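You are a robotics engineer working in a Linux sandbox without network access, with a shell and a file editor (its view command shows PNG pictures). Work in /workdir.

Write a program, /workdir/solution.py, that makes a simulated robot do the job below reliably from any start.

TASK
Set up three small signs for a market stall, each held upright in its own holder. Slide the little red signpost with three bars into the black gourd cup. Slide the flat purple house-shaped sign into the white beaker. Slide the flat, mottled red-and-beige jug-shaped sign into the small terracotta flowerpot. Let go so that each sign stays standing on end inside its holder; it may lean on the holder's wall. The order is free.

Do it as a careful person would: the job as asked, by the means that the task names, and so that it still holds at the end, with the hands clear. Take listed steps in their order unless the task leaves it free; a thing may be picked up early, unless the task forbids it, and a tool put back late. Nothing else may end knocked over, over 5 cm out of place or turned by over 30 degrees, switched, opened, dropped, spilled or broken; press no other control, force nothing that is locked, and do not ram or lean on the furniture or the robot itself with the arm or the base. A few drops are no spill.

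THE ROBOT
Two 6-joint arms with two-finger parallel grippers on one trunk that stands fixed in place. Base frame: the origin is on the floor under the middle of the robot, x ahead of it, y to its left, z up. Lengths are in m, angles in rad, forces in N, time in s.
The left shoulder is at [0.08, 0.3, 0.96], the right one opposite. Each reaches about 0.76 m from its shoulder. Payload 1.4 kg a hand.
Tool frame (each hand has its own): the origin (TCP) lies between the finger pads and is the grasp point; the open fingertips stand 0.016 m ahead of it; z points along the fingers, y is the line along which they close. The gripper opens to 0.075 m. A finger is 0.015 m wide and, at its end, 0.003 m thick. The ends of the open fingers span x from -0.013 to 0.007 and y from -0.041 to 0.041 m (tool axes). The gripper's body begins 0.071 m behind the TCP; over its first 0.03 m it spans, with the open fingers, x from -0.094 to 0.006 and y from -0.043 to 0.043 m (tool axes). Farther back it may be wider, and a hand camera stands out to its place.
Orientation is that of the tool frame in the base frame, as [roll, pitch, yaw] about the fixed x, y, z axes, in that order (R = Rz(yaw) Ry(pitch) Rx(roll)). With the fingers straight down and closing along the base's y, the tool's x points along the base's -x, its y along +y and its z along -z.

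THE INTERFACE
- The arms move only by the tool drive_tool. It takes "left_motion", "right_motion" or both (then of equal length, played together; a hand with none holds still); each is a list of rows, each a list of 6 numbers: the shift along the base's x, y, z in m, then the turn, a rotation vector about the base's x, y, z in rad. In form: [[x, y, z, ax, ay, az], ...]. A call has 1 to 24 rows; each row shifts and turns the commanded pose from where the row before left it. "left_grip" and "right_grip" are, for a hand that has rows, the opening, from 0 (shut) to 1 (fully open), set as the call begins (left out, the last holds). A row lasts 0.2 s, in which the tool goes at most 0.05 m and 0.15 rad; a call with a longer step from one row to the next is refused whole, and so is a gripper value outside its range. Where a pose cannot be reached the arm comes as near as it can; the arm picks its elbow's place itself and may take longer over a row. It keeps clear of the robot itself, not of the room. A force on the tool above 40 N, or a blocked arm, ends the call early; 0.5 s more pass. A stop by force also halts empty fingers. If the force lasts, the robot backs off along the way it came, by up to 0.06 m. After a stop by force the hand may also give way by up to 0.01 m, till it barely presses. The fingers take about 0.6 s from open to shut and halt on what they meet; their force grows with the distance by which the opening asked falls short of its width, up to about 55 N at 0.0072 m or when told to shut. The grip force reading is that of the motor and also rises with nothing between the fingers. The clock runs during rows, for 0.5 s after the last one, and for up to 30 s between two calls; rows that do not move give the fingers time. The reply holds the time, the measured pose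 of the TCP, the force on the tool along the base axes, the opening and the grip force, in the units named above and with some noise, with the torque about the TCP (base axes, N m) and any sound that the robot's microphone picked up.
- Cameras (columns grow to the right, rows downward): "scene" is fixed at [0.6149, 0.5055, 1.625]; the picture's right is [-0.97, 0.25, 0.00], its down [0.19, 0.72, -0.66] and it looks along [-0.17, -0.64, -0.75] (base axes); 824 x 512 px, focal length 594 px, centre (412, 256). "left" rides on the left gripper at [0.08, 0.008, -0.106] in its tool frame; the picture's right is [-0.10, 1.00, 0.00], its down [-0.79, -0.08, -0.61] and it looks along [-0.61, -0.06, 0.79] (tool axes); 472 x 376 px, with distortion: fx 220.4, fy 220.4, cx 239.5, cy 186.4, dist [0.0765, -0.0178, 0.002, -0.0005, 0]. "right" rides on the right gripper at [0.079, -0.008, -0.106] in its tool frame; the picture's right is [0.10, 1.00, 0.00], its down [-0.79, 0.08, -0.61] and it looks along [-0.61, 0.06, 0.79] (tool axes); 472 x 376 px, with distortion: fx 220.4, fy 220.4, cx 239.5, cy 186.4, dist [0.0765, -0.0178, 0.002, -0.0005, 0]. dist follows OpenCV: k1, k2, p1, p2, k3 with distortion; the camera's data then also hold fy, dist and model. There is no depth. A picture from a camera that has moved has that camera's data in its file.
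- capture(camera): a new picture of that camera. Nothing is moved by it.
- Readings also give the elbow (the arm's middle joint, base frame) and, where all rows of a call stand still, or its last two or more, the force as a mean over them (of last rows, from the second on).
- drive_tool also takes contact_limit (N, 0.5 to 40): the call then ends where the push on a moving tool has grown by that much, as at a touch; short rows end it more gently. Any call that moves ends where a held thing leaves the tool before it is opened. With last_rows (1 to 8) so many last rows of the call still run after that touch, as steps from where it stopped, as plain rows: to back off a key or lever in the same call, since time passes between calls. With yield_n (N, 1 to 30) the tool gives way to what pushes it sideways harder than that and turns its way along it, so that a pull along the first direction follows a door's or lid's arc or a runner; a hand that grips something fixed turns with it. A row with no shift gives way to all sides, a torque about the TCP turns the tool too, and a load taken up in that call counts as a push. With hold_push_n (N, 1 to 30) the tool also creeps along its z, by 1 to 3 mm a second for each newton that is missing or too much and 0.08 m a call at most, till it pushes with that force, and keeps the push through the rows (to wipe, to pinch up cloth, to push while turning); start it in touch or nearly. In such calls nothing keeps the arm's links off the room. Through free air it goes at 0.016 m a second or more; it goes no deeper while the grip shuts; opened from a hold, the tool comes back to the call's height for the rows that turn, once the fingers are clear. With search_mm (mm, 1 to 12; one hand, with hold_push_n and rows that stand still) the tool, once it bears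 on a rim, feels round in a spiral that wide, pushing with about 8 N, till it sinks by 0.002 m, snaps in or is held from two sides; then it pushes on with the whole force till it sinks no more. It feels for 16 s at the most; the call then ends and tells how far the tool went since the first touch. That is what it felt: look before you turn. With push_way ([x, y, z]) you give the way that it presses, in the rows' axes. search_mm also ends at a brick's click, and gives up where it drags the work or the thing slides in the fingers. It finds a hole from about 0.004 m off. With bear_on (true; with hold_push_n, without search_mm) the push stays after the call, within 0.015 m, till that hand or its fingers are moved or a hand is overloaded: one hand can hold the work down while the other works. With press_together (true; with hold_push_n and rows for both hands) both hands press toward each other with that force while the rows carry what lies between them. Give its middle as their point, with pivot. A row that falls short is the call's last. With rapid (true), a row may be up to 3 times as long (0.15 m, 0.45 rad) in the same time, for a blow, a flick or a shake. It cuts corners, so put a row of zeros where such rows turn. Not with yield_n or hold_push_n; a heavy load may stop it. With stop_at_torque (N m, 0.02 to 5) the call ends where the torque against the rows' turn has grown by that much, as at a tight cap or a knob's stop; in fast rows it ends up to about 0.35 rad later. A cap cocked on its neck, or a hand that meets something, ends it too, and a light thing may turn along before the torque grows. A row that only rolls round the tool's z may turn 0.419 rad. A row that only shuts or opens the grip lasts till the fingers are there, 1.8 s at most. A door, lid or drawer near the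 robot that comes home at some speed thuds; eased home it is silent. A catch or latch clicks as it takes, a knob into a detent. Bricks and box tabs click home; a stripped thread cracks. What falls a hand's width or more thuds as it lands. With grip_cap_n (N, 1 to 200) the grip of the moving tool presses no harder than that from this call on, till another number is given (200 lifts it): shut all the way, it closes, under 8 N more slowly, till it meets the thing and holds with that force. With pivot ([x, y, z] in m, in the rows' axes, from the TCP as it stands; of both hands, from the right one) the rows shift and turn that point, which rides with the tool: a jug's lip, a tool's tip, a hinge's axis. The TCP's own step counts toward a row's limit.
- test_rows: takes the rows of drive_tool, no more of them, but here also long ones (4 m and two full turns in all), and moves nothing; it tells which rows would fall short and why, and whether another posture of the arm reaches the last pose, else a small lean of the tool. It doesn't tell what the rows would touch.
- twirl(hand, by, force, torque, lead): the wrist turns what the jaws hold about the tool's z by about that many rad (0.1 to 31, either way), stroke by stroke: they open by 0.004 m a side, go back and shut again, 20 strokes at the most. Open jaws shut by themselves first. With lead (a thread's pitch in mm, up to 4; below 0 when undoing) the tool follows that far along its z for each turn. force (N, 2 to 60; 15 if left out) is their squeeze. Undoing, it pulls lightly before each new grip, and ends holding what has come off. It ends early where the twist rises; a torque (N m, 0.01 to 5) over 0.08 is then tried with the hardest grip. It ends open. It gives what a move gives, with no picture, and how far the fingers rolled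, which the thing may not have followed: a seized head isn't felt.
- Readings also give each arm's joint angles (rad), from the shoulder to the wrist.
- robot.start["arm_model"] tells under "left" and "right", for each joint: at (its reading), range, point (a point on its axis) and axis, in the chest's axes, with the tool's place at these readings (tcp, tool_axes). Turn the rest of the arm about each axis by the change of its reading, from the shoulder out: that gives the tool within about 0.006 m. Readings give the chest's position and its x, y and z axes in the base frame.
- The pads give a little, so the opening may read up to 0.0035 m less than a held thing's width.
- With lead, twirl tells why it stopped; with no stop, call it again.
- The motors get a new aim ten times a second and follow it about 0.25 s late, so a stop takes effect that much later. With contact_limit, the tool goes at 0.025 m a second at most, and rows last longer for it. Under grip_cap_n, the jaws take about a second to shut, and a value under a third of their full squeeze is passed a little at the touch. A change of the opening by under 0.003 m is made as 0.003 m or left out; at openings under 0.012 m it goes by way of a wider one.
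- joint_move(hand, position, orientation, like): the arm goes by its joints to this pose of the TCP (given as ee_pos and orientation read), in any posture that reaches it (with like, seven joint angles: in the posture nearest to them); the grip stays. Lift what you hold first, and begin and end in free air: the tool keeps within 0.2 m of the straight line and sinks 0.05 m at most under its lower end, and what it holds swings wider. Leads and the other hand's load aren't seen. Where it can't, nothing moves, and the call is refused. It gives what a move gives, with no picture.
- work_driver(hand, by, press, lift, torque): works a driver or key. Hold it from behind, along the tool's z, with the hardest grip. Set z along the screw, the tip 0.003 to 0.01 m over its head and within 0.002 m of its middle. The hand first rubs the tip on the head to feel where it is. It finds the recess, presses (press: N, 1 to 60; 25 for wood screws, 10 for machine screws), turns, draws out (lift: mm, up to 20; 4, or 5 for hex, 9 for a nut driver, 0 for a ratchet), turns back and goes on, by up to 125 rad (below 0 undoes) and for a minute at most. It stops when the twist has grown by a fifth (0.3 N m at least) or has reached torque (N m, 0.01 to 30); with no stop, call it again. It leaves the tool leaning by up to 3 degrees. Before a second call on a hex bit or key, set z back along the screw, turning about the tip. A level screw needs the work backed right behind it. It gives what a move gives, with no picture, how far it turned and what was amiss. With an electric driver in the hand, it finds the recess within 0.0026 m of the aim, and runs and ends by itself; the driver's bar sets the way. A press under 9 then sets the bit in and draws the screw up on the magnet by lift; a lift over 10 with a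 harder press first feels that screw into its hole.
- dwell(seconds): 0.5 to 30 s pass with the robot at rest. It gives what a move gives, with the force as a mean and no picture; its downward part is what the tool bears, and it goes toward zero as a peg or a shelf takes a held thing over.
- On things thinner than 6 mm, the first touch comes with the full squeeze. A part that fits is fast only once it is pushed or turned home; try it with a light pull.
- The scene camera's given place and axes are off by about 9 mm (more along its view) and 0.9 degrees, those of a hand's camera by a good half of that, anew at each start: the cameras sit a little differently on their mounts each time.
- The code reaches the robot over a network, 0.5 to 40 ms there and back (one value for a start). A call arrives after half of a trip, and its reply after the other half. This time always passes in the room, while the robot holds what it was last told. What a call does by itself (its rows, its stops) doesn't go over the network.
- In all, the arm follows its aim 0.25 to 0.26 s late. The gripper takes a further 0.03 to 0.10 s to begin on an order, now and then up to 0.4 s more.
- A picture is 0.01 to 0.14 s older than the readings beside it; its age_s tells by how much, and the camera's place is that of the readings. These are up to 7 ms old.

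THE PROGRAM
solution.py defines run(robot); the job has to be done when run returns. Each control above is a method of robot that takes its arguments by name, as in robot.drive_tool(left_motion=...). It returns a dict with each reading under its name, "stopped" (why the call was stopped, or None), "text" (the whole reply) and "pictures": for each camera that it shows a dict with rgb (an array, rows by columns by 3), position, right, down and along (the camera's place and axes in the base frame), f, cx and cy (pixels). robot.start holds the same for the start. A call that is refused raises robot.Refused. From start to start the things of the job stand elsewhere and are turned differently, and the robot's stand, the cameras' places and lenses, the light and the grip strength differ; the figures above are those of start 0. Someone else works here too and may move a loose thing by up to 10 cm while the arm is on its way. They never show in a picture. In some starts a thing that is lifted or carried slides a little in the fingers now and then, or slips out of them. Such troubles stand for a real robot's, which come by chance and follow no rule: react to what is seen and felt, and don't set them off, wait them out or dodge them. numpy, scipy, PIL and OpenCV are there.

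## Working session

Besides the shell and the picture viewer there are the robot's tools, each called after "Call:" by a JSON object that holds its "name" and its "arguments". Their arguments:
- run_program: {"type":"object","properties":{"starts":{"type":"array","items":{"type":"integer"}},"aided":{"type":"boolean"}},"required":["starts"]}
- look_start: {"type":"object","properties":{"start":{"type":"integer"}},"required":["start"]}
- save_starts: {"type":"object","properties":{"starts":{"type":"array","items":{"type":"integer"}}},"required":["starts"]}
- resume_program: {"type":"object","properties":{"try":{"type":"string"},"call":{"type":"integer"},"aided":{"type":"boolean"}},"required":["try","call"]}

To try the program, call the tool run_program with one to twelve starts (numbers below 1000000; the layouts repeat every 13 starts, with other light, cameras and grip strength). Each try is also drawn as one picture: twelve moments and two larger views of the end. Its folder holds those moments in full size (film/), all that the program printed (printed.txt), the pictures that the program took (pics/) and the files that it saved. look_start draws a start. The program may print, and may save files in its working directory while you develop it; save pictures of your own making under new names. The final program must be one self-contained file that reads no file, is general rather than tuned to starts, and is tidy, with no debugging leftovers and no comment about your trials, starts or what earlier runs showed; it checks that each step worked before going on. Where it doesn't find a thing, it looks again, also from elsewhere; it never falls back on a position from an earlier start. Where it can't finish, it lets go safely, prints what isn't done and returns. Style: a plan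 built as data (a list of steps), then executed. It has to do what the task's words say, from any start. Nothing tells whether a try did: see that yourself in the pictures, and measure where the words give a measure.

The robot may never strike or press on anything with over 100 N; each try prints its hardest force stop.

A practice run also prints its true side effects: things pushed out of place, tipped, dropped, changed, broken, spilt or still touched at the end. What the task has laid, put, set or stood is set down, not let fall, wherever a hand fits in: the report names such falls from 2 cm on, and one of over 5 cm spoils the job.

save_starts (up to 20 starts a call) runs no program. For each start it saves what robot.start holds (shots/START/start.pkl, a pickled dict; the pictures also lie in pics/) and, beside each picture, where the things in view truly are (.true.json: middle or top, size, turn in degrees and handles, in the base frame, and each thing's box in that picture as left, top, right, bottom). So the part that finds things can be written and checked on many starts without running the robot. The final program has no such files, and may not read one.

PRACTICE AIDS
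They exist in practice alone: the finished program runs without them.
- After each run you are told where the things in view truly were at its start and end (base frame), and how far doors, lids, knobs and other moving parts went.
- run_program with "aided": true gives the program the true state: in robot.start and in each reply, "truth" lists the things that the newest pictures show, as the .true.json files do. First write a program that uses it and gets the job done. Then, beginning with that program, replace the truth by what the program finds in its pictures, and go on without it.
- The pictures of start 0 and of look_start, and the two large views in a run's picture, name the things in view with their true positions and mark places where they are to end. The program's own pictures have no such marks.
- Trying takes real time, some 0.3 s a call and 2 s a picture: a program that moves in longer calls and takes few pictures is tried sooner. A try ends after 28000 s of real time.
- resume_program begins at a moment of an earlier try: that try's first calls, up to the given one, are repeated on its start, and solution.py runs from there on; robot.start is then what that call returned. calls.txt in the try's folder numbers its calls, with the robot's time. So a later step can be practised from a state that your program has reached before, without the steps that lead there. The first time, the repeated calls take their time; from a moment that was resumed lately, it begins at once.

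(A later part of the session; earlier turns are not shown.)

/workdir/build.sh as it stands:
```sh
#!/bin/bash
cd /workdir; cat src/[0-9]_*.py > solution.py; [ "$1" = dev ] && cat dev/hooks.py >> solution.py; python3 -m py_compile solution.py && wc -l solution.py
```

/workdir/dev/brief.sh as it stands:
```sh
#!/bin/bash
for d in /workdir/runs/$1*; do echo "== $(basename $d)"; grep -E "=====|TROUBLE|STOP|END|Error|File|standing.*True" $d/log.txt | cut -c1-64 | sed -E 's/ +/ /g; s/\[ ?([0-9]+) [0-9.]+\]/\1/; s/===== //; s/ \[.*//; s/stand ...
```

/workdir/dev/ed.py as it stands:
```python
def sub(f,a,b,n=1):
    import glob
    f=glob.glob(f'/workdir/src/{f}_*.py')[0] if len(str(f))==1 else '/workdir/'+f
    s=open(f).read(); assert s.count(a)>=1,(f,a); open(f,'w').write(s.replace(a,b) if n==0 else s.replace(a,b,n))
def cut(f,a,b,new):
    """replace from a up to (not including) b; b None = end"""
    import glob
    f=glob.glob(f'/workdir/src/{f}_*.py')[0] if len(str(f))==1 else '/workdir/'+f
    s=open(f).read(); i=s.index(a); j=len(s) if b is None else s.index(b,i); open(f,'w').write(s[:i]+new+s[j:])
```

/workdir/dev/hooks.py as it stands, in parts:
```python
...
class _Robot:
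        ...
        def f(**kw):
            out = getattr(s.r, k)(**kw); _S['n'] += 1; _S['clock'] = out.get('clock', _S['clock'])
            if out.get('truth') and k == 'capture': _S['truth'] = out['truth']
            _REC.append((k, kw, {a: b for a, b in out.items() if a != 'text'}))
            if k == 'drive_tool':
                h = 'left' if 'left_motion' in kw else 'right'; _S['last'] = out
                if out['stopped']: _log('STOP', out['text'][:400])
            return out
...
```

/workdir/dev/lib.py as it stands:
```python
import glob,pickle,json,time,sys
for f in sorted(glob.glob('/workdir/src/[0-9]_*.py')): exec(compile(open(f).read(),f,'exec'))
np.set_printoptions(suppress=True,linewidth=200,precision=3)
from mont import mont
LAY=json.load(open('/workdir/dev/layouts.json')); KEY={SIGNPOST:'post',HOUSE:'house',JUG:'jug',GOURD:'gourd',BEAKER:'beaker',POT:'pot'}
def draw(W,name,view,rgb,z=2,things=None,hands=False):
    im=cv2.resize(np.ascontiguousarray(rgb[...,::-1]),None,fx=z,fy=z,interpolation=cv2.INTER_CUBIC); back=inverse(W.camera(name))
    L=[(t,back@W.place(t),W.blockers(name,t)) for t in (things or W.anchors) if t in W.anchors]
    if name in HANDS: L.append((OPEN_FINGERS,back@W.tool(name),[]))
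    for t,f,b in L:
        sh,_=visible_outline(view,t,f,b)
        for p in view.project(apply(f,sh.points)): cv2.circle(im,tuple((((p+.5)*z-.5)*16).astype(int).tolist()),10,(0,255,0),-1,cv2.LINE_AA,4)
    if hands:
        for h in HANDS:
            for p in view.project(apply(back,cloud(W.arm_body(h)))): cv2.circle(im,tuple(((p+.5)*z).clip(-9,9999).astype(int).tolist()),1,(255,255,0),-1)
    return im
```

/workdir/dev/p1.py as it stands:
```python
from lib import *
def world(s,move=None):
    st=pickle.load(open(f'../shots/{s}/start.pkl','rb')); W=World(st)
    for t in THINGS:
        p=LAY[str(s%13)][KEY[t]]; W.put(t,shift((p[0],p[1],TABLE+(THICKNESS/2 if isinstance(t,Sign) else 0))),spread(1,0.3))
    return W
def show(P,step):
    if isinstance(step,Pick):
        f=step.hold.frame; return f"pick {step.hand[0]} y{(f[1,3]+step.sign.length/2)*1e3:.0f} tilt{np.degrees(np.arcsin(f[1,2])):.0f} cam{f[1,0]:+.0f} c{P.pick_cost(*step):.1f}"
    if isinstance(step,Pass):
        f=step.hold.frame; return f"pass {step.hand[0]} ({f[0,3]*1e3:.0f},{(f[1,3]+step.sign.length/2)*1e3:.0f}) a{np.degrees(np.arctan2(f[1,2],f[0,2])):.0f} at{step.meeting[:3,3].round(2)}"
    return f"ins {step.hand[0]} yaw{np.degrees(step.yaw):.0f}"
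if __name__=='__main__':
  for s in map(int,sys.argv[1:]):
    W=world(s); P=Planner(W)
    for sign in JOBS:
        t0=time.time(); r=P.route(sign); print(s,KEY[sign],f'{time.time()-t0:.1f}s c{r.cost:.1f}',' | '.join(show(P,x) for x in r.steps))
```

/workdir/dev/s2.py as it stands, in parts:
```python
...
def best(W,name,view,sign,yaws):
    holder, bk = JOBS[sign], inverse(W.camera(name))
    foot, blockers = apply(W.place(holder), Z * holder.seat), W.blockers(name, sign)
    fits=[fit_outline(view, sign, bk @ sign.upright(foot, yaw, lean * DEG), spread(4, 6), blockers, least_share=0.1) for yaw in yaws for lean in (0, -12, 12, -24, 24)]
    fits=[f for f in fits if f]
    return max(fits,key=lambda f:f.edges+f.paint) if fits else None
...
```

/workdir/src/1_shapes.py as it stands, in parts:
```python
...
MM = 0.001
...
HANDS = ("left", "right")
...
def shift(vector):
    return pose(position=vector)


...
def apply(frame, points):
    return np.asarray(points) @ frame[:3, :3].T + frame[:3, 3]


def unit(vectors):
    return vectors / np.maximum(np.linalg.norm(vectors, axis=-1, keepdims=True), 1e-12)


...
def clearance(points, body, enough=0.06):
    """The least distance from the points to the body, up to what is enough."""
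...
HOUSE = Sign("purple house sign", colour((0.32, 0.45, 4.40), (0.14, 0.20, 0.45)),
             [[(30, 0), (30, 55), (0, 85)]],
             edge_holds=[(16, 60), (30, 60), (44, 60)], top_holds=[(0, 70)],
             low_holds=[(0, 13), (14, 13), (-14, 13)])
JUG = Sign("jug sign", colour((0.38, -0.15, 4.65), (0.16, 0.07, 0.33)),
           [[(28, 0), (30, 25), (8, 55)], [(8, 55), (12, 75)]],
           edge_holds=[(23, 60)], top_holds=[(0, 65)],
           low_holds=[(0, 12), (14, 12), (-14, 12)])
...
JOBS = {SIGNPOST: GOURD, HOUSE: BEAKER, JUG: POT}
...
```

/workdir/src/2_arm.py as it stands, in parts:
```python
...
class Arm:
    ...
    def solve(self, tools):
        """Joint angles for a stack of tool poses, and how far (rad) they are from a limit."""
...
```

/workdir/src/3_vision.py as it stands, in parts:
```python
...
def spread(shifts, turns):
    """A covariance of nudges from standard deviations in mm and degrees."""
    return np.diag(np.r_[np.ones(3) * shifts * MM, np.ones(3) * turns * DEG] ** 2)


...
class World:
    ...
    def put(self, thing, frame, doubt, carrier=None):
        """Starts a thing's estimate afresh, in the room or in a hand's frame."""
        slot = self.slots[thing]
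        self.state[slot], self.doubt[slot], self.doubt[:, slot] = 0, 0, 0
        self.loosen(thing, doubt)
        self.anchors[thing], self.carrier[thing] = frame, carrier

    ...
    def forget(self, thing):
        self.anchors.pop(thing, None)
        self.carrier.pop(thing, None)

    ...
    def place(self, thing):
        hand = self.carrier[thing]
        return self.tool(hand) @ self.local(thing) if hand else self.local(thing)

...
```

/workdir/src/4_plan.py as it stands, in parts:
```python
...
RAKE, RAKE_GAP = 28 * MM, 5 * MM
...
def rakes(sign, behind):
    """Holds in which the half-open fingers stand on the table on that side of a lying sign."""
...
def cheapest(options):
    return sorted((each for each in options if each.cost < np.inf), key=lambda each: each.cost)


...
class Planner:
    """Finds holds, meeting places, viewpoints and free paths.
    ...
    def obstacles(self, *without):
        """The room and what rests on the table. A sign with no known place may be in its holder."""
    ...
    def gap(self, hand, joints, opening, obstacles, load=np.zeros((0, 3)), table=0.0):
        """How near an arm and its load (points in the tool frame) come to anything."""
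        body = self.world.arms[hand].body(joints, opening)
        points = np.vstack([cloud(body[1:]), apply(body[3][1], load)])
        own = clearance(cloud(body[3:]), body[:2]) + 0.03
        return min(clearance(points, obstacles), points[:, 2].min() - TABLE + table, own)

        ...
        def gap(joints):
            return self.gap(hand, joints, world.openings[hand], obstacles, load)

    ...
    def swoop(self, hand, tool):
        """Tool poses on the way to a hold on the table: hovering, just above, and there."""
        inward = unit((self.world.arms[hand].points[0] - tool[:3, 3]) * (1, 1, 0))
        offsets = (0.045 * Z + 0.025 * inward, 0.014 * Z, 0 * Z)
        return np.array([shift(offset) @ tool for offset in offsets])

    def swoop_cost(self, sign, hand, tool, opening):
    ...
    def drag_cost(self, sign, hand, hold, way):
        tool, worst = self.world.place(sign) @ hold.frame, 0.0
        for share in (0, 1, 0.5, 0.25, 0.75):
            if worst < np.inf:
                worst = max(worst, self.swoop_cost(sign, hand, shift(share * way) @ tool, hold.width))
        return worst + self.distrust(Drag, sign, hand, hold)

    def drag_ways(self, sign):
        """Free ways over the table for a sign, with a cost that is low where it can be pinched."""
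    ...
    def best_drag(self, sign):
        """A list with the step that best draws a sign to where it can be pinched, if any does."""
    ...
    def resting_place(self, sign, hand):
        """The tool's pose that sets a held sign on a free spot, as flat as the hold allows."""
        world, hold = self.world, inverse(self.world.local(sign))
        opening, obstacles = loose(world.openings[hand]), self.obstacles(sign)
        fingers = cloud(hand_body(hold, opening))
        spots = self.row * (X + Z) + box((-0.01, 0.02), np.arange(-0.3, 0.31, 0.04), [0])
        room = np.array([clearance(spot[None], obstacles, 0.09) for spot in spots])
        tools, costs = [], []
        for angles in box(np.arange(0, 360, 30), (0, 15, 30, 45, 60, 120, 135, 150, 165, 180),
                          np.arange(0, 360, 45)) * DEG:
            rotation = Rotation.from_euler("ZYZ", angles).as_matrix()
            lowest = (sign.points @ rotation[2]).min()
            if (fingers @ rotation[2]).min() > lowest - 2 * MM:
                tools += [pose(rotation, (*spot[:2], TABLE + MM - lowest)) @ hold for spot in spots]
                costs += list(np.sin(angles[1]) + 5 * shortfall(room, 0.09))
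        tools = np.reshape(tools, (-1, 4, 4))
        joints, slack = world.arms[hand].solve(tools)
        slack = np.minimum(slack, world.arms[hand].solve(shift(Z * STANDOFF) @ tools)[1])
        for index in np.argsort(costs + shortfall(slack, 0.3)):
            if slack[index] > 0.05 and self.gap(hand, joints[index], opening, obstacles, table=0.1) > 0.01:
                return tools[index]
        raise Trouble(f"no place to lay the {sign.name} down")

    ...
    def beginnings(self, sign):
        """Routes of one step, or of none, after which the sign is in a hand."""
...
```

```bash
cd /workdir; sed -n '111p;390p' src/4_plan.py; cd dev; python3 - <<'E'
from ed import *
sub(4,'''            if slack[index] > 0.05 and self.gap(hand, joints[index], opening, obstacles, table=0.1) > 0.01:
                return tools[index]
''','''            if slack[index] > 0.05:
                if self.gap(hand, joints[index], opening, obstacles, table=0.1) > 0.01:
                    return tools[index]
''')
E
cat > p7.py <<'E'
from p1 import *
import collections
for s,sign,d in ((10,JUG,(87,31)),(10,JUG,(92,17)),(10,JUG,(98,0)),(0,HOUSE,(98,0)),(0,JUG,(90,-30)),(8,JUG,(98,0)),(8,JUG,(95,25))):
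    W=world(s); P=Planner(W); f=shift(np.r_[d,0]*MM)@W.place(sign); W.put(sign,f,spread(1,1))
    for o in JOBS:
        if o is not sign: W.forget(o)
    print(s,KEY[sign],d,'gap',clearance(apply(f,sign.points),P.obstacles(sign)), 'begin',len(P.beginnings(sign)))
    ways=cheapest(P.drag_ways(sign)); print(' ways',len(ways))
    why=collections.Counter(); best=[]
    for wc,way in ways[:12]:
        behind=-unit(way)@f[:3,:3]
        for (c,hold),hand in itertools.product(rakes(sign,behind),HANDS):
            tool=f@hold.frame; j,sl=W.arms[hand].solve(P.swoop(hand,tool))
            best.append((sl.min(),hand,np.degrees(np.arccos(-tool[2,2])).round(),way,tool))
    best.sort(key=lambda b:-b[0])
    for b in best[:3]: print('  ',round(b[0],3),b[1],b[2],b[3],P.swoop_cost(sign,b[1],b[4],RAKE))
    dr=P.best_drag(sign); print('  drag',dr and (dr[0].hand,dr[0].way,P.drag_cost(*dr[0])))
E
time python3 p7.py
```

```text
        fronts = [world.place(thing)[:3, 3] - 0.1 * X * isinstance(thing, Holder) for thing in world.anchors]
            if slack[index] > 0.05 and self.gap(hand, joints[index], opening, obstacles, table=0.1) > 0.01:
10 jug (87, 31) gap 0.0029674473339120176 begin 0
 ways 19
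   0.058 left 45.0 [-0.112 -0.08   0.   ] inf
   0.056 left 45.0 [-0.092 -0.06   0.   ] inf
   0.054 left 45.0 [-0.072 -0.06   0.   ] inf
  drag []
10 jug (92, 17) gap 0.017065367789125426 begin 0
 ways 26
   -0.105 left 45.0 [-0.117 -0.08   0.   ] inf
   -0.123 left 45.0 [-0.097 -0.06   0.   ] inf
   -0.15 left 10.0 [-0.117 -0.02   0.   ] inf
  drag []
10 jug (98, 0) gap 0.034145540648326284 begin 0
 ways 30
   -0.15 left 10.0 [-0.123 -0.04   0.   ] inf
   -0.15 right 10.0 [-0.123 -0.04   0.   ] inf
   -0.15 left 25.0 [-0.123 -0.04   0.   ] inf
  drag []
0 house (98, 0) gap 0.03482004951598058 begin 0
 ways 32
   0.26 right 45.0 [-0.103  0.1    0.   ] inf
   0.241 right 45.0 [-0.123  0.1    0.   ] inf
   0.236 right 45.0 [-0.103  0.08   0.   ] inf
  drag ('right', array([-0.123,  0.   ,  0.   ]), np.float64(1.0809716028541239))
0 jug (90, -30) gap 0.011419938976696232 begin 0
 ways 28
   0.096 left 45.0 [-0.115 -0.04   0.   ] inf
   0.088 left 45.0 [-0.115 -0.04   0.   ] inf
   0.042 left 45.0 [-0.115 -0.02   0.   ] inf
  drag []
8 jug (98, 0) gap 0.034835256381427995 begin 0
 ways 43
   0.24 left 45.0 [-0.103 -0.06   0.   ] 0.9881956021289235
   0.223 left 45.0 [-0.103 -0.06   0.   ] 1.0092981334131303
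   0.21 left 45.0 [-0.103 -0.04   0.   ] 1.0370393746570772
  drag ('left', array([-0.103, -0.04 ,  0.   ]), np.float64(1.2671101805265728))
8 jug (95, 25) gap 0.04446000398652632 begin 0
 ways 46
   0.28 left 45.0 [-0.1  -0.06  0.  ] inf
   0.269 left 45.0 [-0.1  -0.06  0.  ] 0.9851714039261167
   0.255 left 45.0 [-0.1  -0.04  0.  ] inf
  drag ('left', array([-0.1 , -0.04,  0.  ]), np.float64(1.1615499434961818))
real	0m16.695s
user	0m16.856s
sys	0m0.036s
```

```bash
cd /workdir/dev; python3 - <<'E'
from ed import *
sub(4,'''        fronts = [world.place(thing)[:3, 3] - 0.1 * X * isinstance(thing, Holder) for thing in world.anchors]
''','''        fronts = [world.place(thing)[:3, 3] - 0.1 * X * (thing not in JOBS) for thing in world.anchors]
''')
E
cd ..; ./build.sh dev
```

```text
1880 solution.py
```

Call:
{"name": "run_program", "arguments": {"starts": [40,41,42,43,44,45,46,47,48,49,50,52], "aided": false}}

```text
start 40: the program ran to its end; ended at 346 s after 235 calls; force stops 0; side effects: none; picture: runs/014_start40/film.png
truly, at the start (base frame, m): signpost magnet middle [0.44, -0.05, 0.863], turned 0.0 degrees; mate gourd top [0.533, -0.087, 0.864], turned -173.0 degrees; house magnet middle [0.44, -0.177, 0.863], turned 0.0 degrees; jug magnet middle [0.44, 0.082, 0.863], turned 0.0 degrees; small pot top [0.532, 0.247, 0.865], turned -136.0 degrees; wine-stained beaker middle [0.466, -0.29, 0.9], turned -81.0 degrees; seedling pot middle [0.532, 0.247, 0.9], turned -136.0 degrees; mate gourd middle [0.533, -0.087, 0.904], turned -173.0 degrees; walnut middle [0.653, -0.29, 0.879], turned 174.0 degrees; walnut middle [0.651, -0.24, 0.879], turned -65.0 degrees; wine cork middle [0.653, 0.241, 0.885], turned 79.0 degrees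; walnut middle [0.652, -0.19, 0.879], turned 122.0 degrees; wine cork middle [0.654, 0.189, 0.885], turned 68.0 degrees; crown cap middle [0.654, 0.438, 0.867], turned -125.0 degrees; walnut dish middle [0.678, -0.24, 0.869], turned -90.0 degrees; wine cork middle [0.654, 0.14, 0.885], turned -10.0 degrees
truly, at the end (base frame, m): signpost magnet middle [0.534, -0.087, 0.909], turned 1.0 degrees; mate gourd top [0.533, -0.087, 0.864], turned -173.0 degrees; house magnet middle [0.467, -0.29, 0.907], turned -29.0 degrees; stained cup top [0.465, -0.29, 0.864], turned -80.0 degrees; jug magnet middle [0.532, 0.248, 0.92], turned -1.0 degrees; small pot top [0.532, 0.247, 0.865], turned -136.0 degrees; wine-stained beaker middle [0.465, -0.29, 0.9], turned -80.0 degrees; seedling pot middle [0.532, 0.247, 0.9], turned -136.0 degrees; mate gourd middle [0.533, -0.087, 0.904], turned -173.0 degrees; walnut middle [0.653, -0.29, 0.879], turned 174.0 degrees; walnut middle [0.651, -0.24, 0.879], turned -65.0 degrees; wine cork middle [0.653, 0.241, 0.885], turned 79.0 degrees; walnut middle [0.652, -0.19, 0.879], turned 122.0 degrees; wine cork middle [0.654, 0.189, 0.885], turned 68.0 degrees; walnut dish middle [0.678, -0.24, 0.869], turned -90.0 degrees; cap tin middle [0.678, 0.39, 0.868], turned -90.0 degrees
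Planning again: cannot see the red signpost.

start 41: the program ran to its end; ended at 298 s after 211 calls; force stops 0; side effects: none; picture: runs/014_start41/film.png
truly, at the start (base frame, m): signpost magnet middle [0.44, -0.1, 0.863], turned 0.0 degrees; mate gourd top [0.562, -0.062, 0.864], turned 85.0 degrees; house magnet middle [0.44, -0.227, 0.863], turned 0.0 degrees; stained cup top [0.546, -0.226, 0.864], turned -114.0 degrees; jug magnet middle [0.44, 0.032, 0.863], turned 0.0 degrees; small pot top [0.559, 0.097, 0.865], turned 83.0 degrees; wine-stained beaker middle [0.546, -0.226, 0.9], turned -114.0 degrees; walnut middle [0.651, -0.29, 0.879], turned -65.0 degrees; walnut middle [0.653, -0.34, 0.879], turned 174.0 degrees; walnut middle [0.652, -0.24, 0.879], turned 122.0 degrees; seedling pot middle [0.559, 0.097, 0.9], turned 83.0 degrees; walnut dish middle [0.678, -0.29, 0.869], turned -90.0 degrees; cap tin middle [0.678, 0.34, 0.868], turned -90.0 degrees; mate gourd middle [0.562, -0.062, 0.904], turned 85.0 degrees; walnut middle [0.704, -0.289, 0.879], turned 25.0 degrees; walnut middle [0.703, -0.341, 0.879], turned -47.0 degrees
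truly, at the end (base frame, m): signpost magnet middle [0.559, -0.064, 0.909], turned -39.0 degrees; mate gourd top [0.561, -0.061, 0.864], turned 87.0 degrees; house magnet middle [0.547, -0.229, 0.907], turned 1.0 degrees; stained cup top [0.546, -0.226, 0.864], turned -114.0 degrees; jug magnet middle [0.557, 0.096, 0.92], turned -7.0 degrees; small pot top [0.557, 0.097, 0.865], turned 83.0 degrees; wine-stained beaker middle [0.546, -0.226, 0.9], turned -114.0 degrees; seedling pot middle [0.557, 0.097, 0.9], turned 83.0 degrees; walnut middle [0.653, -0.34, 0.879], turned 174.0 degrees; walnut middle [0.651, -0.29, 0.879], turned -65.0 degrees; walnut middle [0.652, -0.24, 0.879], turned 122.0 degrees; mate gourd middle [0.561, -0.061, 0.904], turned 87.0 degrees; crown cap middle [0.655, 0.34, 0.867], turned 162.0 degrees; open sauce bottle middle [0.658, 0.5, 0.985], turned -13.0 degrees; crown cap middle [0.654, 0.388, 0.867], turned -125.0 degrees; walnut dish middle [0.678, -0.29, 0.869], turned -90.0 degrees

start 42: the program ran to its end; ended at 461 s after 290 calls; force stops 0; side effects: none; picture: runs/014_start42/film.png
truly, at the start (base frame, m): signpost magnet middle [0.49, 0.0, 0.863], turned 0.0 degrees; house magnet middle [0.49, -0.127, 0.863], turned 0.0 degrees; jug magnet middle [0.49, 0.132, 0.863], turned 0.0 degrees; seedling pot middle [0.516, 0.255, 0.9], turned 162.0 degrees; wine-stained beaker middle [0.59, -0.105, 0.9], turned -22.0 degrees; walnut middle [0.703, -0.24, 0.879], turned 174.0 degrees; walnut middle [0.701, -0.19, 0.879], turned -65.0 degrees; walnut middle [0.702, -0.14, 0.879], turned 122.0 degrees; walnut dish middle [0.728, -0.19, 0.869], turned -90.0 degrees; mate gourd middle [0.615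, 0.135, 0.904], turned 83.0 degrees; hard rusk middle [0.701, -0.48, 0.876], turned -90.0 degrees; walnut middle [0.753, -0.241, 0.879], turned -47.0 degrees; walnut middle [0.754, -0.189, 0.879], turned 25.0 degrees; hard rusk middle [0.701, -0.541, 0.876], turned -90.0 degrees; walnut middle [0.754, -0.14, 0.879], turned -48.0 degrees; hard rusk middle [0.745, -0.479, 0.876], turned -90.0 degrees
truly, at the end (base frame, m): signpost magnet middle [0.616, 0.14, 0.909], turned 173.0 degrees; mate gourd top [0.615, 0.135, 0.864], turned 83.0 degrees; house magnet middle [0.591, -0.104, 0.906], turned 15.0 degrees; stained cup top [0.59, -0.105, 0.864], turned -22.0 degrees; jug magnet middle [0.517, 0.254, 0.926], turned -30.0 degrees; small pot top [0.518, 0.255, 0.865], turned 162.0 degrees; seedling pot middle [0.518, 0.255, 0.9], turned 162.0 degrees; wine-stained beaker middle [0.59, -0.105, 0.9], turned -22.0 degrees; mate gourd middle [0.615, 0.135, 0.904], turned 83.0 degrees; wine cork middle [0.703, 0.291, 0.885], turned 79.0 degrees; walnut middle [0.703, -0.24, 0.879], turned 174.0 degrees; wine cork middle [0.704, 0.239, 0.885], turned 68.0 degrees
truly, parts that move: citrus press ram slides from 0 (shut) to 75 (open) mm: -0 at the start, -0 to -0 on the way, -0 at the end
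Planning again: the red signpost has moved.

start 43: the program ran to its end; ended at 284 s after 205 calls; force stops 0; side effects: none; picture: runs/014_start43/film.png
truly, at the start (base frame, m): signpost magnet middle [0.44, 0.05, 0.863], turned 0.0 degrees; mate gourd top [0.546, 0.022, 0.864], turned -91.0 degrees; house magnet middle [0.44, -0.077, 0.863], turned 0.0 degrees; jug magnet middle [0.44, 0.182, 0.863], turned 0.0 degrees; seedling pot middle [0.546, 0.294, 0.9], turned 70.0 degrees; wine-stained beaker middle [0.498, -0.208, 0.9], turned 46.0 degrees; wine cork middle [0.654, 0.24, 0.885], turned -10.0 degrees; cork tray middle [0.678, 0.29, 0.87], turned -90.0 degrees; crown cap middle [0.653, 0.441, 0.867], turned 113.0 degrees; wine cork middle [0.703, 0.24, 0.885], turned 47.0 degrees; mate gourd middle [0.546, 0.022, 0.904], turned -91.0 degrees; crown cap middle [0.655, 0.49, 0.867], turned 162.0 degrees; orange half middle [0.674, 0.125, 0.88], turned 101.0 degrees; crown cap middle [0.702, 0.443, 0.867], turned 137.0 degrees; cap tin middle [0.678, 0.49, 0.868], turned -90.0 degrees; orange tray middle [0.673, 0.08, 0.864], turned -90.0 degrees
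truly, at the end (base frame, m): signpost magnet middle [0.544, 0.018, 0.909], turned -31.0 degrees; mate gourd top [0.546, 0.022, 0.864], turned -91.0 degrees; house magnet middle [0.498, -0.208, 0.906], turned 44.0 degrees; stained cup top [0.498, -0.208, 0.864], turned 46.0 degrees; jug magnet middle [0.546, 0.292, 0.926], turned -31.0 degrees; small pot top [0.548, 0.293, 0.865], turned 70.0 degrees; wine-stained beaker middle [0.498, -0.208, 0.9], turned 46.0 degrees; seedling pot middle [0.548, 0.293, 0.9], turned 70.0 degrees; wine cork middle [0.653, 0.341, 0.885], turned 79.0 degrees; wine cork middle [0.654, 0.289, 0.885], turned 68.0 degrees; wine cork middle [0.654, 0.24, 0.885], turned -10.0 degrees; hard rusk middle [0.651, -0.43, 0.876], turned -90.0 degrees; mate gourd middle [0.546, 0.022, 0.904], turned -91.0 degrees; cork tray middle [0.678, 0.29, 0.87], turned -90.0 degrees; walnut middle [0.653, -0.19, 0.879], turned 174.0 degrees; hard rusk middle [0.651, -0.491, 0.876], turned -90.0 degrees
truly, parts that move: citrus press ram slides from 0 (shut) to 75 (open) mm: -0 at the start, -0 to -0 on the way, -0 at the end

start 44: the program ran to its end; ended at 332 s after 239 calls; force stops 0; side effects: none; picture: runs/014_start44/film.png
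truly, at the start (base frame, m): signpost magnet middle [0.44, -0.05, 0.863], turned 0.0 degrees; mate gourd top [0.558, -0.006, 0.864], turned 98.0 degrees; house magnet middle [0.44, -0.177, 0.863], turned 0.0 degrees; jug magnet middle [0.44, 0.082, 0.863], turned 0.0 degrees; wine-stained beaker middle [0.539, -0.21, 0.9], turned 0.0 degrees; seedling pot middle [0.508, 0.2, 0.9], turned 59.0 degrees; walnut middle [0.653, -0.29, 0.879], turned 174.0 degrees; walnut middle [0.651, -0.24, 0.879], turned -65.0 degrees; walnut middle [0.652, -0.19, 0.879], turned 122.0 degrees; walnut dish middle [0.678, -0.24, 0.869], turned -90.0 degrees; walnut middle [0.703, -0.291, 0.879], turned -47.0 degrees; walnut middle [0.704, -0.239, 0.879], turned 25.0 degrees; walnut middle [0.704, -0.19, 0.879], turned -48.0 degrees; mate gourd middle [0.558, -0.006, 0.904], turned 98.0 degrees; hard rusk middle [0.651, -0.53, 0.876], turned -90.0 degrees; wine cork middle [0.653, 0.241, 0.885], turned 79.0 degrees
truly, at the end (base frame, m): signpost magnet middle [0.559, -0.008, 0.909], turned -30.0 degrees; mate gourd top [0.558, -0.006, 0.864], turned 98.0 degrees; house magnet middle [0.54, -0.21, 0.906], turned 0.0 degrees; stained cup top [0.539, -0.21, 0.864], turned 0.0 degrees; jug magnet middle [0.507, 0.2, 0.92], turned 14.0 degrees; small pot top [0.508, 0.2, 0.865], turned 59.0 degrees; seedling pot middle [0.508, 0.2, 0.9], turned 59.0 degrees; wine-stained beaker middle [0.539, -0.21, 0.9], turned 0.0 degrees; walnut middle [0.653, -0.29, 0.879], turned 174.0 degrees; wine cork middle [0.653, 0.241, 0.885], turned 79.0 degrees; walnut middle [0.651, -0.24, 0.879], turned -65.0 degrees; wine cork middle [0.654, 0.189, 0.885], turned 68.0 degrees; walnut middle [0.652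, -0.19, 0.879], turned 122.0 degrees; cap tin middle [0.678, 0.39, 0.868], turned -90.0 degrees; open sauce bottle middle [0.658, 0.55, 0.985], turned -13.0 degrees; wine cork middle [0.654, 0.14, 0.885], turned -10.0 degrees
Planning again: cannot see the red signpost.

start 45: the program ran to its end; ended at 357 s after 242 calls; force stops 0; side effects: none; picture: runs/014_start45/film.png
truly, at the start (base frame, m): signpost magnet middle [0.49, 0.0, 0.863], turned 0.0 degrees; mate gourd top [0.589, 0.056, 0.864], turned 22.0 degrees; house magnet middle [0.49, -0.127, 0.863], turned 0.0 degrees; jug magnet middle [0.49, 0.132, 0.863], turned 0.0 degrees; small pot top [0.605, 0.274, 0.865], turned 116.0 degrees; seedling pot middle [0.605, 0.274, 0.9], turned 116.0 degrees; wine-stained beaker middle [0.605, -0.119, 0.9], turned 126.0 degrees; wine cork middle [0.703, 0.291, 0.885], turned 79.0 degrees; walnut middle [0.703, -0.24, 0.879], turned 174.0 degrees; mate gourd middle [0.589, 0.056, 0.904], turned 22.0 degrees; wine cork middle [0.704, 0.239, 0.885], turned 68.0 degrees; walnut middle [0.701, -0.19, 0.879], turned -65.0 degrees; wine cork middle [0.704, 0.19, 0.885], turned -10.0 degrees; cork tray middle [0.728, 0.24, 0.87], turned -90.0 degrees; walnut middle [0.702, -0.14, 0.879], turned 122.0 degrees; walnut dish middle [0.728, -0.19, 0.869], turned -90.0 degrees
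truly, at the end (base frame, m): signpost magnet middle [0.588, 0.054, 0.909], turned -31.0 degrees; mate gourd top [0.589, 0.056, 0.864], turned 22.0 degrees; house magnet middle [0.605, -0.119, 0.906], turned 15.0 degrees; stained cup top [0.605, -0.119, 0.864], turned 126.0 degrees; jug magnet middle [0.604, 0.272, 0.926], turned -2.0 degrees; small pot top [0.605, 0.274, 0.865], turned 116.0 degrees; seedling pot middle [0.605, 0.274, 0.9], turned 116.0 degrees; wine-stained beaker middle [0.605, -0.119, 0.9], turned 126.0 degrees; mate gourd middle [0.589, 0.056, 0.904], turned 22.0 degrees; wine cork middle [0.703, 0.291, 0.885], turned 79.0 degrees; wine cork middle [0.704, 0.239, 0.885], turned 68.0 degrees

start 46: the program ran to its end; ended at 327 s after 219 calls; force stops 0; side effects: none; picture: runs/014_start46/film.png
truly, at the start (base frame, m): signpost magnet middle [0.44, -0.05, 0.863], turned 0.0 degrees; house magnet middle [0.44, -0.177, 0.863], turned 0.0 degrees; stained cup top [0.555, -0.334, 0.864], turned 153.0 degrees; jug magnet middle [0.44, 0.082, 0.863], turned 0.0 degrees; small pot top [0.55, 0.065, 0.865], turned -66.0 degrees; wine-stained beaker middle [0.555, -0.334, 0.9], turned 153.0 degrees; mate gourd middle [0.543, -0.128, 0.904], turned 86.0 degrees; walnut middle [0.653, -0.29, 0.879], turned 174.0 degrees; walnut middle [0.651, -0.24, 0.879], turned -65.0 degrees; walnut middle [0.652, -0.19, 0.879], turned 122.0 degrees; seedling pot middle [0.55, 0.065, 0.9], turned -66.0 degrees; walnut dish middle [0.678, -0.24, 0.869], turned -90.0 degrees; wine cork middle [0.654, 0.14, 0.885], turned -10.0 degrees; cork tray middle [0.678, 0.19, 0.87], turned -90.0 degrees; walnut middle [0.703, -0.291,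 0.879], turned -47.0 degrees; walnut middle [0.704, -0.239, 0.879], turned 25.0 degrees
truly, at the end (base frame, m): signpost magnet middle [0.544, -0.127, 0.909], turned 0.0 degrees; mate gourd top [0.543, -0.128, 0.864], turned 86.0 degrees; house magnet middle [0.554, -0.334, 0.906], turned 1.0 degrees; stained cup top [0.555, -0.334, 0.864], turned 153.0 degrees; jug magnet middle [0.55, 0.063, 0.926], turned 0.0 degrees; small pot top [0.55, 0.065, 0.865], turned -66.0 degrees; wine-stained beaker middle [0.555, -0.334, 0.9], turned 153.0 degrees; mate gourd middle [0.543, -0.128, 0.904], turned 86.0 degrees; walnut middle [0.653, -0.29, 0.879], turned 174.0 degrees; seedling pot middle [0.55, 0.065, 0.9], turned -66.0 degrees; walnut middle [0.651, -0.24, 0.879], turned -65.0 degrees; wine cork middle [0.653, 0.241, 0.885], turned 79.0 degrees; crown cap middle [0.655, 0.39, 0.867], turned 162.0 degrees; walnut middle [0.652, -0.19, 0.879], turned 122.0 degrees; crown cap middle [0.654, 0.438, 0.867], turned -125.0 degrees; open sauce bottle middle [0.658, 0.55, 0.985], turned -13.0 degrees
truly, parts that move: citrus press ram slides from 0 (shut) to 75 (open) mm: -0 at the start, -0 to -0 on the way, -0 at the end

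start 47: the program ran to its end; ended at 597 s after 392 calls; force stops 0; side effects: none; picture: runs/014_start47/film.png
truly, at the start (base frame, m): signpost magnet middle [0.54, 0.0, 0.863], turned 0.0 degrees; mate gourd top [0.646, 0.022, 0.864], turned 13.0 degrees; house magnet middle [0.54, -0.127, 0.863], turned 0.0 degrees; stained cup top [0.639, -0.138, 0.864], turned -106.0 degrees; jug magnet middle [0.54, 0.132, 0.863], turned 0.0 degrees; seedling pot middle [0.63, 0.271, 0.9], turned -20.0 degrees; wine-stained beaker middle [0.639, -0.138, 0.9], turned -106.0 degrees; walnut middle [0.753, -0.24, 0.879], turned 174.0 degrees; wine cork middle [0.753, 0.291, 0.885], turned 79.0 degrees; wine cork middle [0.754, 0.239, 0.885], turned 68.0 degrees; walnut middle [0.751, -0.19, 0.879], turned -65.0 degrees; mate gourd middle [0.646, 0.022, 0.904], turned 13.0 degrees; wine cork middle [0.754, 0.19, 0.885], turned -10.0 degrees; walnut middle [0.752, -0.14, 0.879], turned 122.0 degrees; cork tray middle [0.778, 0.24, 0.87], turned -90.0 degrees; hard rusk middle [0.751, -0.48, 0.876], turned -90.0 degrees
truly, at the end (base frame, m): signpost magnet middle [0.646, 0.02, 0.909], turned -29.0 degrees; mate gourd top [0.646, 0.022, 0.864], turned 14.0 degrees; house magnet middle [0.639, -0.137, 0.906], turned 2.0 degrees; stained cup top [0.64, -0.138, 0.864], turned -106.0 degrees; jug magnet middle [0.631, 0.27, 0.926], turned 150.0 degrees; small pot top [0.632, 0.27, 0.865], turned -20.0 degrees; seedling pot middle [0.632, 0.27, 0.9], turned -20.0 degrees; wine-stained beaker middle [0.64, -0.138, 0.9], turned -106.0 degrees
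truly, parts that move: citrus press ram slides from 0 (shut) to 75 (open) mm: -0 at the start, -0 to -0 on the way, -0 at the end
Planning again: the left arm cannot reach there.
Planning again: cannot see the red signpost.
Planning again: the purple house sign has moved.
Planning again: the purple house sign has slid in the fingers.

start 48: the program ran to its end; ended at 329 s after 224 calls; force stops 0; side effects: none; picture: runs/014_start48/film.png
truly, at the start (base frame, m): signpost magnet middle [0.39, 0.0, 0.863], turned 0.0 degrees; mate gourd top [0.492, -0.011, 0.864], turned 33.0 degrees; house magnet middle [0.39, -0.127, 0.863], turned 0.0 degrees; stained cup top [0.455, -0.264, 0.864], turned 143.0 degrees; jug magnet middle [0.39, 0.132, 0.863], turned 0.0 degrees; small pot top [0.5, 0.121, 0.865], turned 152.0 degrees; wine-stained beaker middle [0.455, -0.264, 0.9], turned 143.0 degrees; wine cork middle [0.603, 0.291, 0.885], turned 79.0 degrees; seedling pot middle [0.5, 0.121, 0.9], turned 152.0 degrees; wine cork middle [0.604, 0.239, 0.885], turned 68.0 degrees; crown cap middle [0.603, 0.391, 0.867], turned 113.0 degrees; wine cork middle [0.604, 0.19, 0.885], turned -10.0 degrees; cork tray middle [0.628, 0.24, 0.87], turned -90.0 degrees; crown cap middle [0.605, 0.44, 0.867], turned 162.0 degrees; wine cork middle [0.652, 0.289, 0.885], turned -55.0 degrees; wine cork middle [0.652, 0.241, 0.885], turned -177.0 degrees
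truly, at the end (base frame, m): signpost magnet middle [0.493, -0.013, 0.909], turned -45.0 degrees; mate gourd top [0.492, -0.011, 0.864], turned 33.0 degrees; house magnet middle [0.455, -0.264, 0.906], turned 46.0 degrees; stained cup top [0.455, -0.264, 0.864], turned 143.0 degrees; jug magnet middle [0.502, 0.12, 0.926], turned 135.0 degrees; small pot top [0.503, 0.119, 0.865], turned 152.0 degrees; wine-stained beaker middle [0.455, -0.264, 0.9], turned 143.0 degrees; seedling pot middle [0.503, 0.119, 0.9], turned 152.0 degrees; wine cork middle [0.603, 0.291, 0.885], turned 79.0 degrees; walnut middle [0.603, -0.24, 0.879], turned 174.0 degrees; wine cork middle [0.604, 0.239, 0.885], turned 68.0 degrees; crown cap middle [0.603, 0.391, 0.867], turned 113.0 degrees; walnut middle [0.601, -0.19, 0.879], turned -65.0 degrees; crown cap middle [0.605, 0.44, 0.867], turned 162.0 degrees; wine cork middle [0.604, 0.19, 0.885], turned -10.0 degrees; hard rusk middle [0.601, -0.48, 0.876], turned -90.0 degrees
truly, parts that move: citrus press ram slides from 0 (shut) to 75 (open) mm: -0 at the start, -0 to -0 on the way, -0 at the end
Planning again: the jug sign has moved.

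start 49: the program ran to its end; ended at 397 s after 255 calls; force stops 0; side effects: none; picture: runs/014_start49/film.png
truly, at the start (base frame, m): signpost magnet middle [0.54, -0.15, 0.863], turned 0.0 degrees; house magnet middle [0.54, -0.277, 0.863], turned 0.0 degrees; jug magnet middle [0.54, -0.018, 0.863], turned 0.0 degrees; small pot top [0.595, 0.078, 0.865], turned 179.0 degrees; wine-stained beaker middle [0.648, -0.342, 0.9], turned -110.0 degrees; mate gourd middle [0.637, -0.149, 0.904], turned -66.0 degrees; seedling pot middle [0.595, 0.078, 0.9], turned 179.0 degrees; walnut middle [0.752, -0.29, 0.879], turned 122.0 degrees; walnut middle [0.751, -0.34, 0.879], turned -65.0 degrees; walnut middle [0.753, -0.39, 0.879], turned 174.0 degrees; walnut dish middle [0.778, -0.34, 0.869], turned -90.0 degrees; wine cork middle [0.753, 0.141, 0.885], turned 79.0 degrees; open sauce bottle middle [0.758, 0.45, 0.985], turned -13.0 degrees; orange half middle [0.774, -0.167, 0.88], turned -10.0 degrees; walnut middle [0.804, -0.29, 0.879], turned -48.0 degrees; walnut middle [0.804, -0.339, 0.879], turned 25.0 degrees
truly, at the end (base frame, m): signpost magnet middle [0.638, -0.148, 0.909], turned 1.0 degrees; mate gourd top [0.637, -0.149, 0.864], turned -66.0 degrees; house magnet middle [0.648, -0.343, 0.906], turned 1.0 degrees; stained cup top [0.648, -0.342, 0.864], turned -110.0 degrees; jug magnet middle [0.595, 0.078, 0.921], turned 0.0 degrees; small pot top [0.595, 0.078, 0.865], turned 179.0 degrees; wine-stained beaker middle [0.648, -0.342, 0.9], turned -110.0 degrees; mate gourd middle [0.637, -0.149, 0.904], turned -66.0 degrees; seedling pot middle [0.595, 0.078, 0.9], turned 179.0 degrees
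Planning again: cannot see the jug sign.

start 50: the program ran to its end; ended at 318 s after 224 calls; force stops 0; side effects: none; picture: runs/014_start50/film.png
truly, at the start (base frame, m): signpost magnet middle [0.39, -0.05, 0.863], turned 0.0 degrees; mate gourd top [0.503, -0.068, 0.864], turned -78.0 degrees; house magnet middle [0.39, -0.177, 0.863], turned 0.0 degrees; jug magnet middle [0.39, 0.082, 0.863], turned 0.0 degrees; small pot top [0.493, 0.092, 0.865], turned -88.0 degrees; wine-stained beaker middle [0.499, -0.184, 0.9], turned 94.0 degrees; walnut middle [0.603, -0.29, 0.879], turned 174.0 degrees; wine cork middle [0.603, 0.241, 0.885], turned 79.0 degrees; walnut middle [0.601, -0.24, 0.879], turned -65.0 degrees; seedling pot middle [0.493, 0.092, 0.9], turned -88.0 degrees; wine cork middle [0.604, 0.189, 0.885], turned 68.0 degrees; walnut middle [0.602, -0.19, 0.879], turned 122.0 degrees; walnut dish middle [0.628, -0.24, 0.869], turned -90.0 degrees; cork tray middle [0.628, 0.19, 0.87], turned -90.0 degrees; walnut middle [0.653, -0.291, 0.879], turned -47.0 degrees; mate gourd middle [0.503, -0.068, 0.904], turned -78.0 degrees
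truly, at the end (base frame, m): signpost magnet middle [0.503, -0.07, 0.909], turned -50.0 degrees; mate gourd top [0.503, -0.068, 0.864], turned -78.0 degrees; house magnet middle [0.498, -0.182, 0.907], turned 1.0 degrees; stained cup top [0.499, -0.184, 0.864], turned 94.0 degrees; jug magnet middle [0.493, 0.091, 0.921], turned 0.0 degrees; small pot top [0.495, 0.091, 0.865], turned -89.0 degrees; wine-stained beaker middle [0.499, -0.184, 0.9], turned 94.0 degrees; seedling pot middle [0.495, 0.091, 0.9], turned -89.0 degrees; walnut middle [0.603, -0.29, 0.879], turned 174.0 degrees; wine cork middle [0.603, 0.241, 0.885], turned 79.0 degrees; walnut middle [0.601, -0.24, 0.879], turned -65.0 degrees; mate gourd middle [0.503, -0.068, 0.904], turned -78.0 degrees; crown cap middle [0.605, 0.39, 0.867], turned 162.0 degrees; walnut middle [0.602, -0.19, 0.879], turned 122.0 degrees; crown cap middle [0.604, 0.438, 0.867], turned -125.0 degrees; cap tin middle [0.628, 0.39, 0.868], turned -90.0 degrees

start 52: the program ran to its end; ended at 392 s after 259 calls; force stops 0; side effects: none; picture: runs/014_start52/film.png
truly, at the start (base frame, m): signpost magnet middle [0.54, -0.05, 0.863], turned 0.0 degrees; mate gourd top [0.635, -0.032, 0.864], turned 12.0 degrees; house magnet middle [0.54, -0.177, 0.863], turned 0.0 degrees; jug magnet middle [0.54, 0.082, 0.863], turned 0.0 degrees; wine-stained beaker middle [0.592, -0.29, 0.9], turned -12.0 degrees; seedling pot middle [0.643, 0.146, 0.9], turned -99.0 degrees; crown cap middle [0.753, 0.341, 0.867], turned 113.0 degrees; mate gourd middle [0.635, -0.032, 0.904], turned 12.0 degrees; wine cork middle [0.753, 0.241, 0.885], turned 79.0 degrees; wine cork middle [0.754, 0.189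, 0.885], turned 68.0 degrees; wine cork middle [0.754, 0.14, 0.885], turned -10.0 degrees; cap tin middle [0.778, 0.39, 0.868], turned -90.0 degrees; cork tray middle [0.778, 0.19, 0.87], turned -90.0 degrees; wine cork middle [0.802, 0.239, 0.885], turned -55.0 degrees; wine cork middle [0.802, 0.191, 0.885], turned -177.0 degrees; hard rusk middle [0.751, -0.53, 0.876], turned -90.0 degrees
truly, at the end (base frame, m): signpost magnet middle [0.635, -0.033, 0.909], turned -30.0 degrees; mate gourd top [0.635, -0.032, 0.864], turned 12.0 degrees; house magnet middle [0.592, -0.287, 0.907], turned -179.0 degrees; stained cup top [0.592, -0.29, 0.864], turned -12.0 degrees; jug magnet middle [0.643, 0.144, 0.925], turned 149.0 degrees; small pot top [0.644, 0.146, 0.865], turned -99.0 degrees; wine-stained beaker middle [0.592, -0.29, 0.9], turned -12.0 degrees; seedling pot middle [0.644, 0.146, 0.9], turned -99.0 degrees
Planning again: the red signpost has moved.
Planning again: the red signpost has moved.
```

```bash
cd /workdir; dev/brief.sh 014
```

```text
== 014_start40
7 !! the black gourd cup has moved;13 pick jug right;27 pass jug left;43 insert jug left yaw0;70 OK;70 pick post left;86 pass post right;94 !! cannot see the red signpost;100 pass post right;118 insert post right yaw0;147 OK;147 pick house right;164 pass house left;184 pass house right;202 insert house right yaw330;230 OK;235 END 657 s real;
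== 014_start41
13 pick jug right;27 pass jug left;43 insert jug left yaw0;67 OK;67 pick post right;83 pass post left;99 insert post left yaw330;128 OK;128 pick house right;143 pass house left;160 pass house right;180 insert house right yaw0;207 OK;211 END 564 s real;
== 014_start42
13 pick post right;18 !! the red signpost has moved;21 pick jug left;35 pass jug right;52 pass jug left;70 insert jug left yaw330;100 OK;100 pick house right;115 pass house left;137 pass house right;154 insert house right yaw15;181 OK;185 drag post left dir[ 6.4 0.3 -7.7] cam-0.6 way;205 pick post left;220 pass post right;238 pass post left;255 insert post left yaw180;286 OK;290 END 846 s real;
== 014_start43
13 pick post right;30 pass post left;46 insert post left yaw330;74 OK;74 pick jug right;89 pass jug left;105 insert jug left yaw330;134 OK;134 pick house left;154 pass house right;173 insert house right yaw45;200 OK;205 END 510 s real;
== 014_start44
13 pick jug right;28 pass jug left;48 insert jug left yaw15;75 OK;75 pick post right;92 pass post left;101 !! cannot see the red signpost;106 pass post left;122 insert post left yaw330;153 OK;153 pick house right;169 pass house left;189 pass house right;206 insert house right yaw0;235 OK;239 END 628 s real;
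== 014_start45
13 pick post right;30 pass post left;49 insert post left yaw330;75 OK;75 pick jug left;93 pass jug right;112 pass jug left;132 insert jug left yaw0;159 OK;159 pick house right;174 pass house left;190 pass house right;207 insert house right yaw15;238 OK;242 END 642 s real;
== 014_start46
7 !! the black gourd cup has moved;13 pick jug right;28 pass jug left;43 insert jug left yaw0;67 OK;67 pick post left;83 pass post right;103 insert post right yaw0;133 OK;133 pick house right;149 pass house left;166 pass house right;185 insert house right yaw0;214 OK;219 END 611 s real;
== 014_start47
7 !! the white beaker has moved;11 !! the white beaker has moved;13 pick jug left;28 pass jug right;47 pass jug left;64 insert jug left yaw150;94 OK;94 pick post left;112 pass post right;128 pass post left;151 insert post left yaw150;153 !! the left arm cannot reach there;156 pass post right;173 pass post left;183 !! cannot see the red signpost;188 pass post left;214 insert post left yaw330;250 OK;250 pick house right;259 !! the purple house sign has moved;264 pick house right;279 pass house left;296 pass house right;315 insert house right yaw0;323 !! the purple house sign has slid in the finger;326 pass house left;344 pass house right;358 insert house right yaw0;388 OK;392 END 1155 s real;
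== 014_start48
7 !! the jug sign has moved;13 pick jug right;18 !! the jug sign has moved;21 pick post right;37 pass post left;54 insert post left yaw315;80 OK;80 pick house left;97 pass house right;115 insert house right yaw45;143 OK;143 pick jug left;159 pass jug right;175 pass jug left;192 insert jug left yaw135;220 OK;224 END 609 s real;
== 014_start49
13 pick jug right;27 !! cannot see the jug sign;29 pass jug left;47 insert jug left yaw0;79 OK;79 pick house right;98 pass house left;116 pass house right;133 insert house right yaw0;164 OK;164 pick post right;181 pass post left;201 pass post right;222 insert post right yaw0;251 OK;255 END 743 s real;
== 014_start50
13 pick post right;32 pass post left;51 insert post left yaw315;80 OK;80 pick jug right;95 pass jug left;110 insert jug left yaw0;142 OK;142 pick house right;159 pass house left;175 pass house right;192 insert house right yaw0;220 OK;224 END 604 s real;
== 014_start52
13 pick house right;27 pass house left;44 pass house right;61 insert house right yaw180;88 OK;93 pick jug left;101 !! the red signpost has moved;106 !! the red signpost has moved;106 pick post right;111 !! the red signpost has moved;114 pick post right;129 pass post left;146 insert post left yaw330;173 OK;173 pick jug left;188 pass jug right;211 pass jug left;228 insert jug left yaw150;255 OK;259 END 697 s real;
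```

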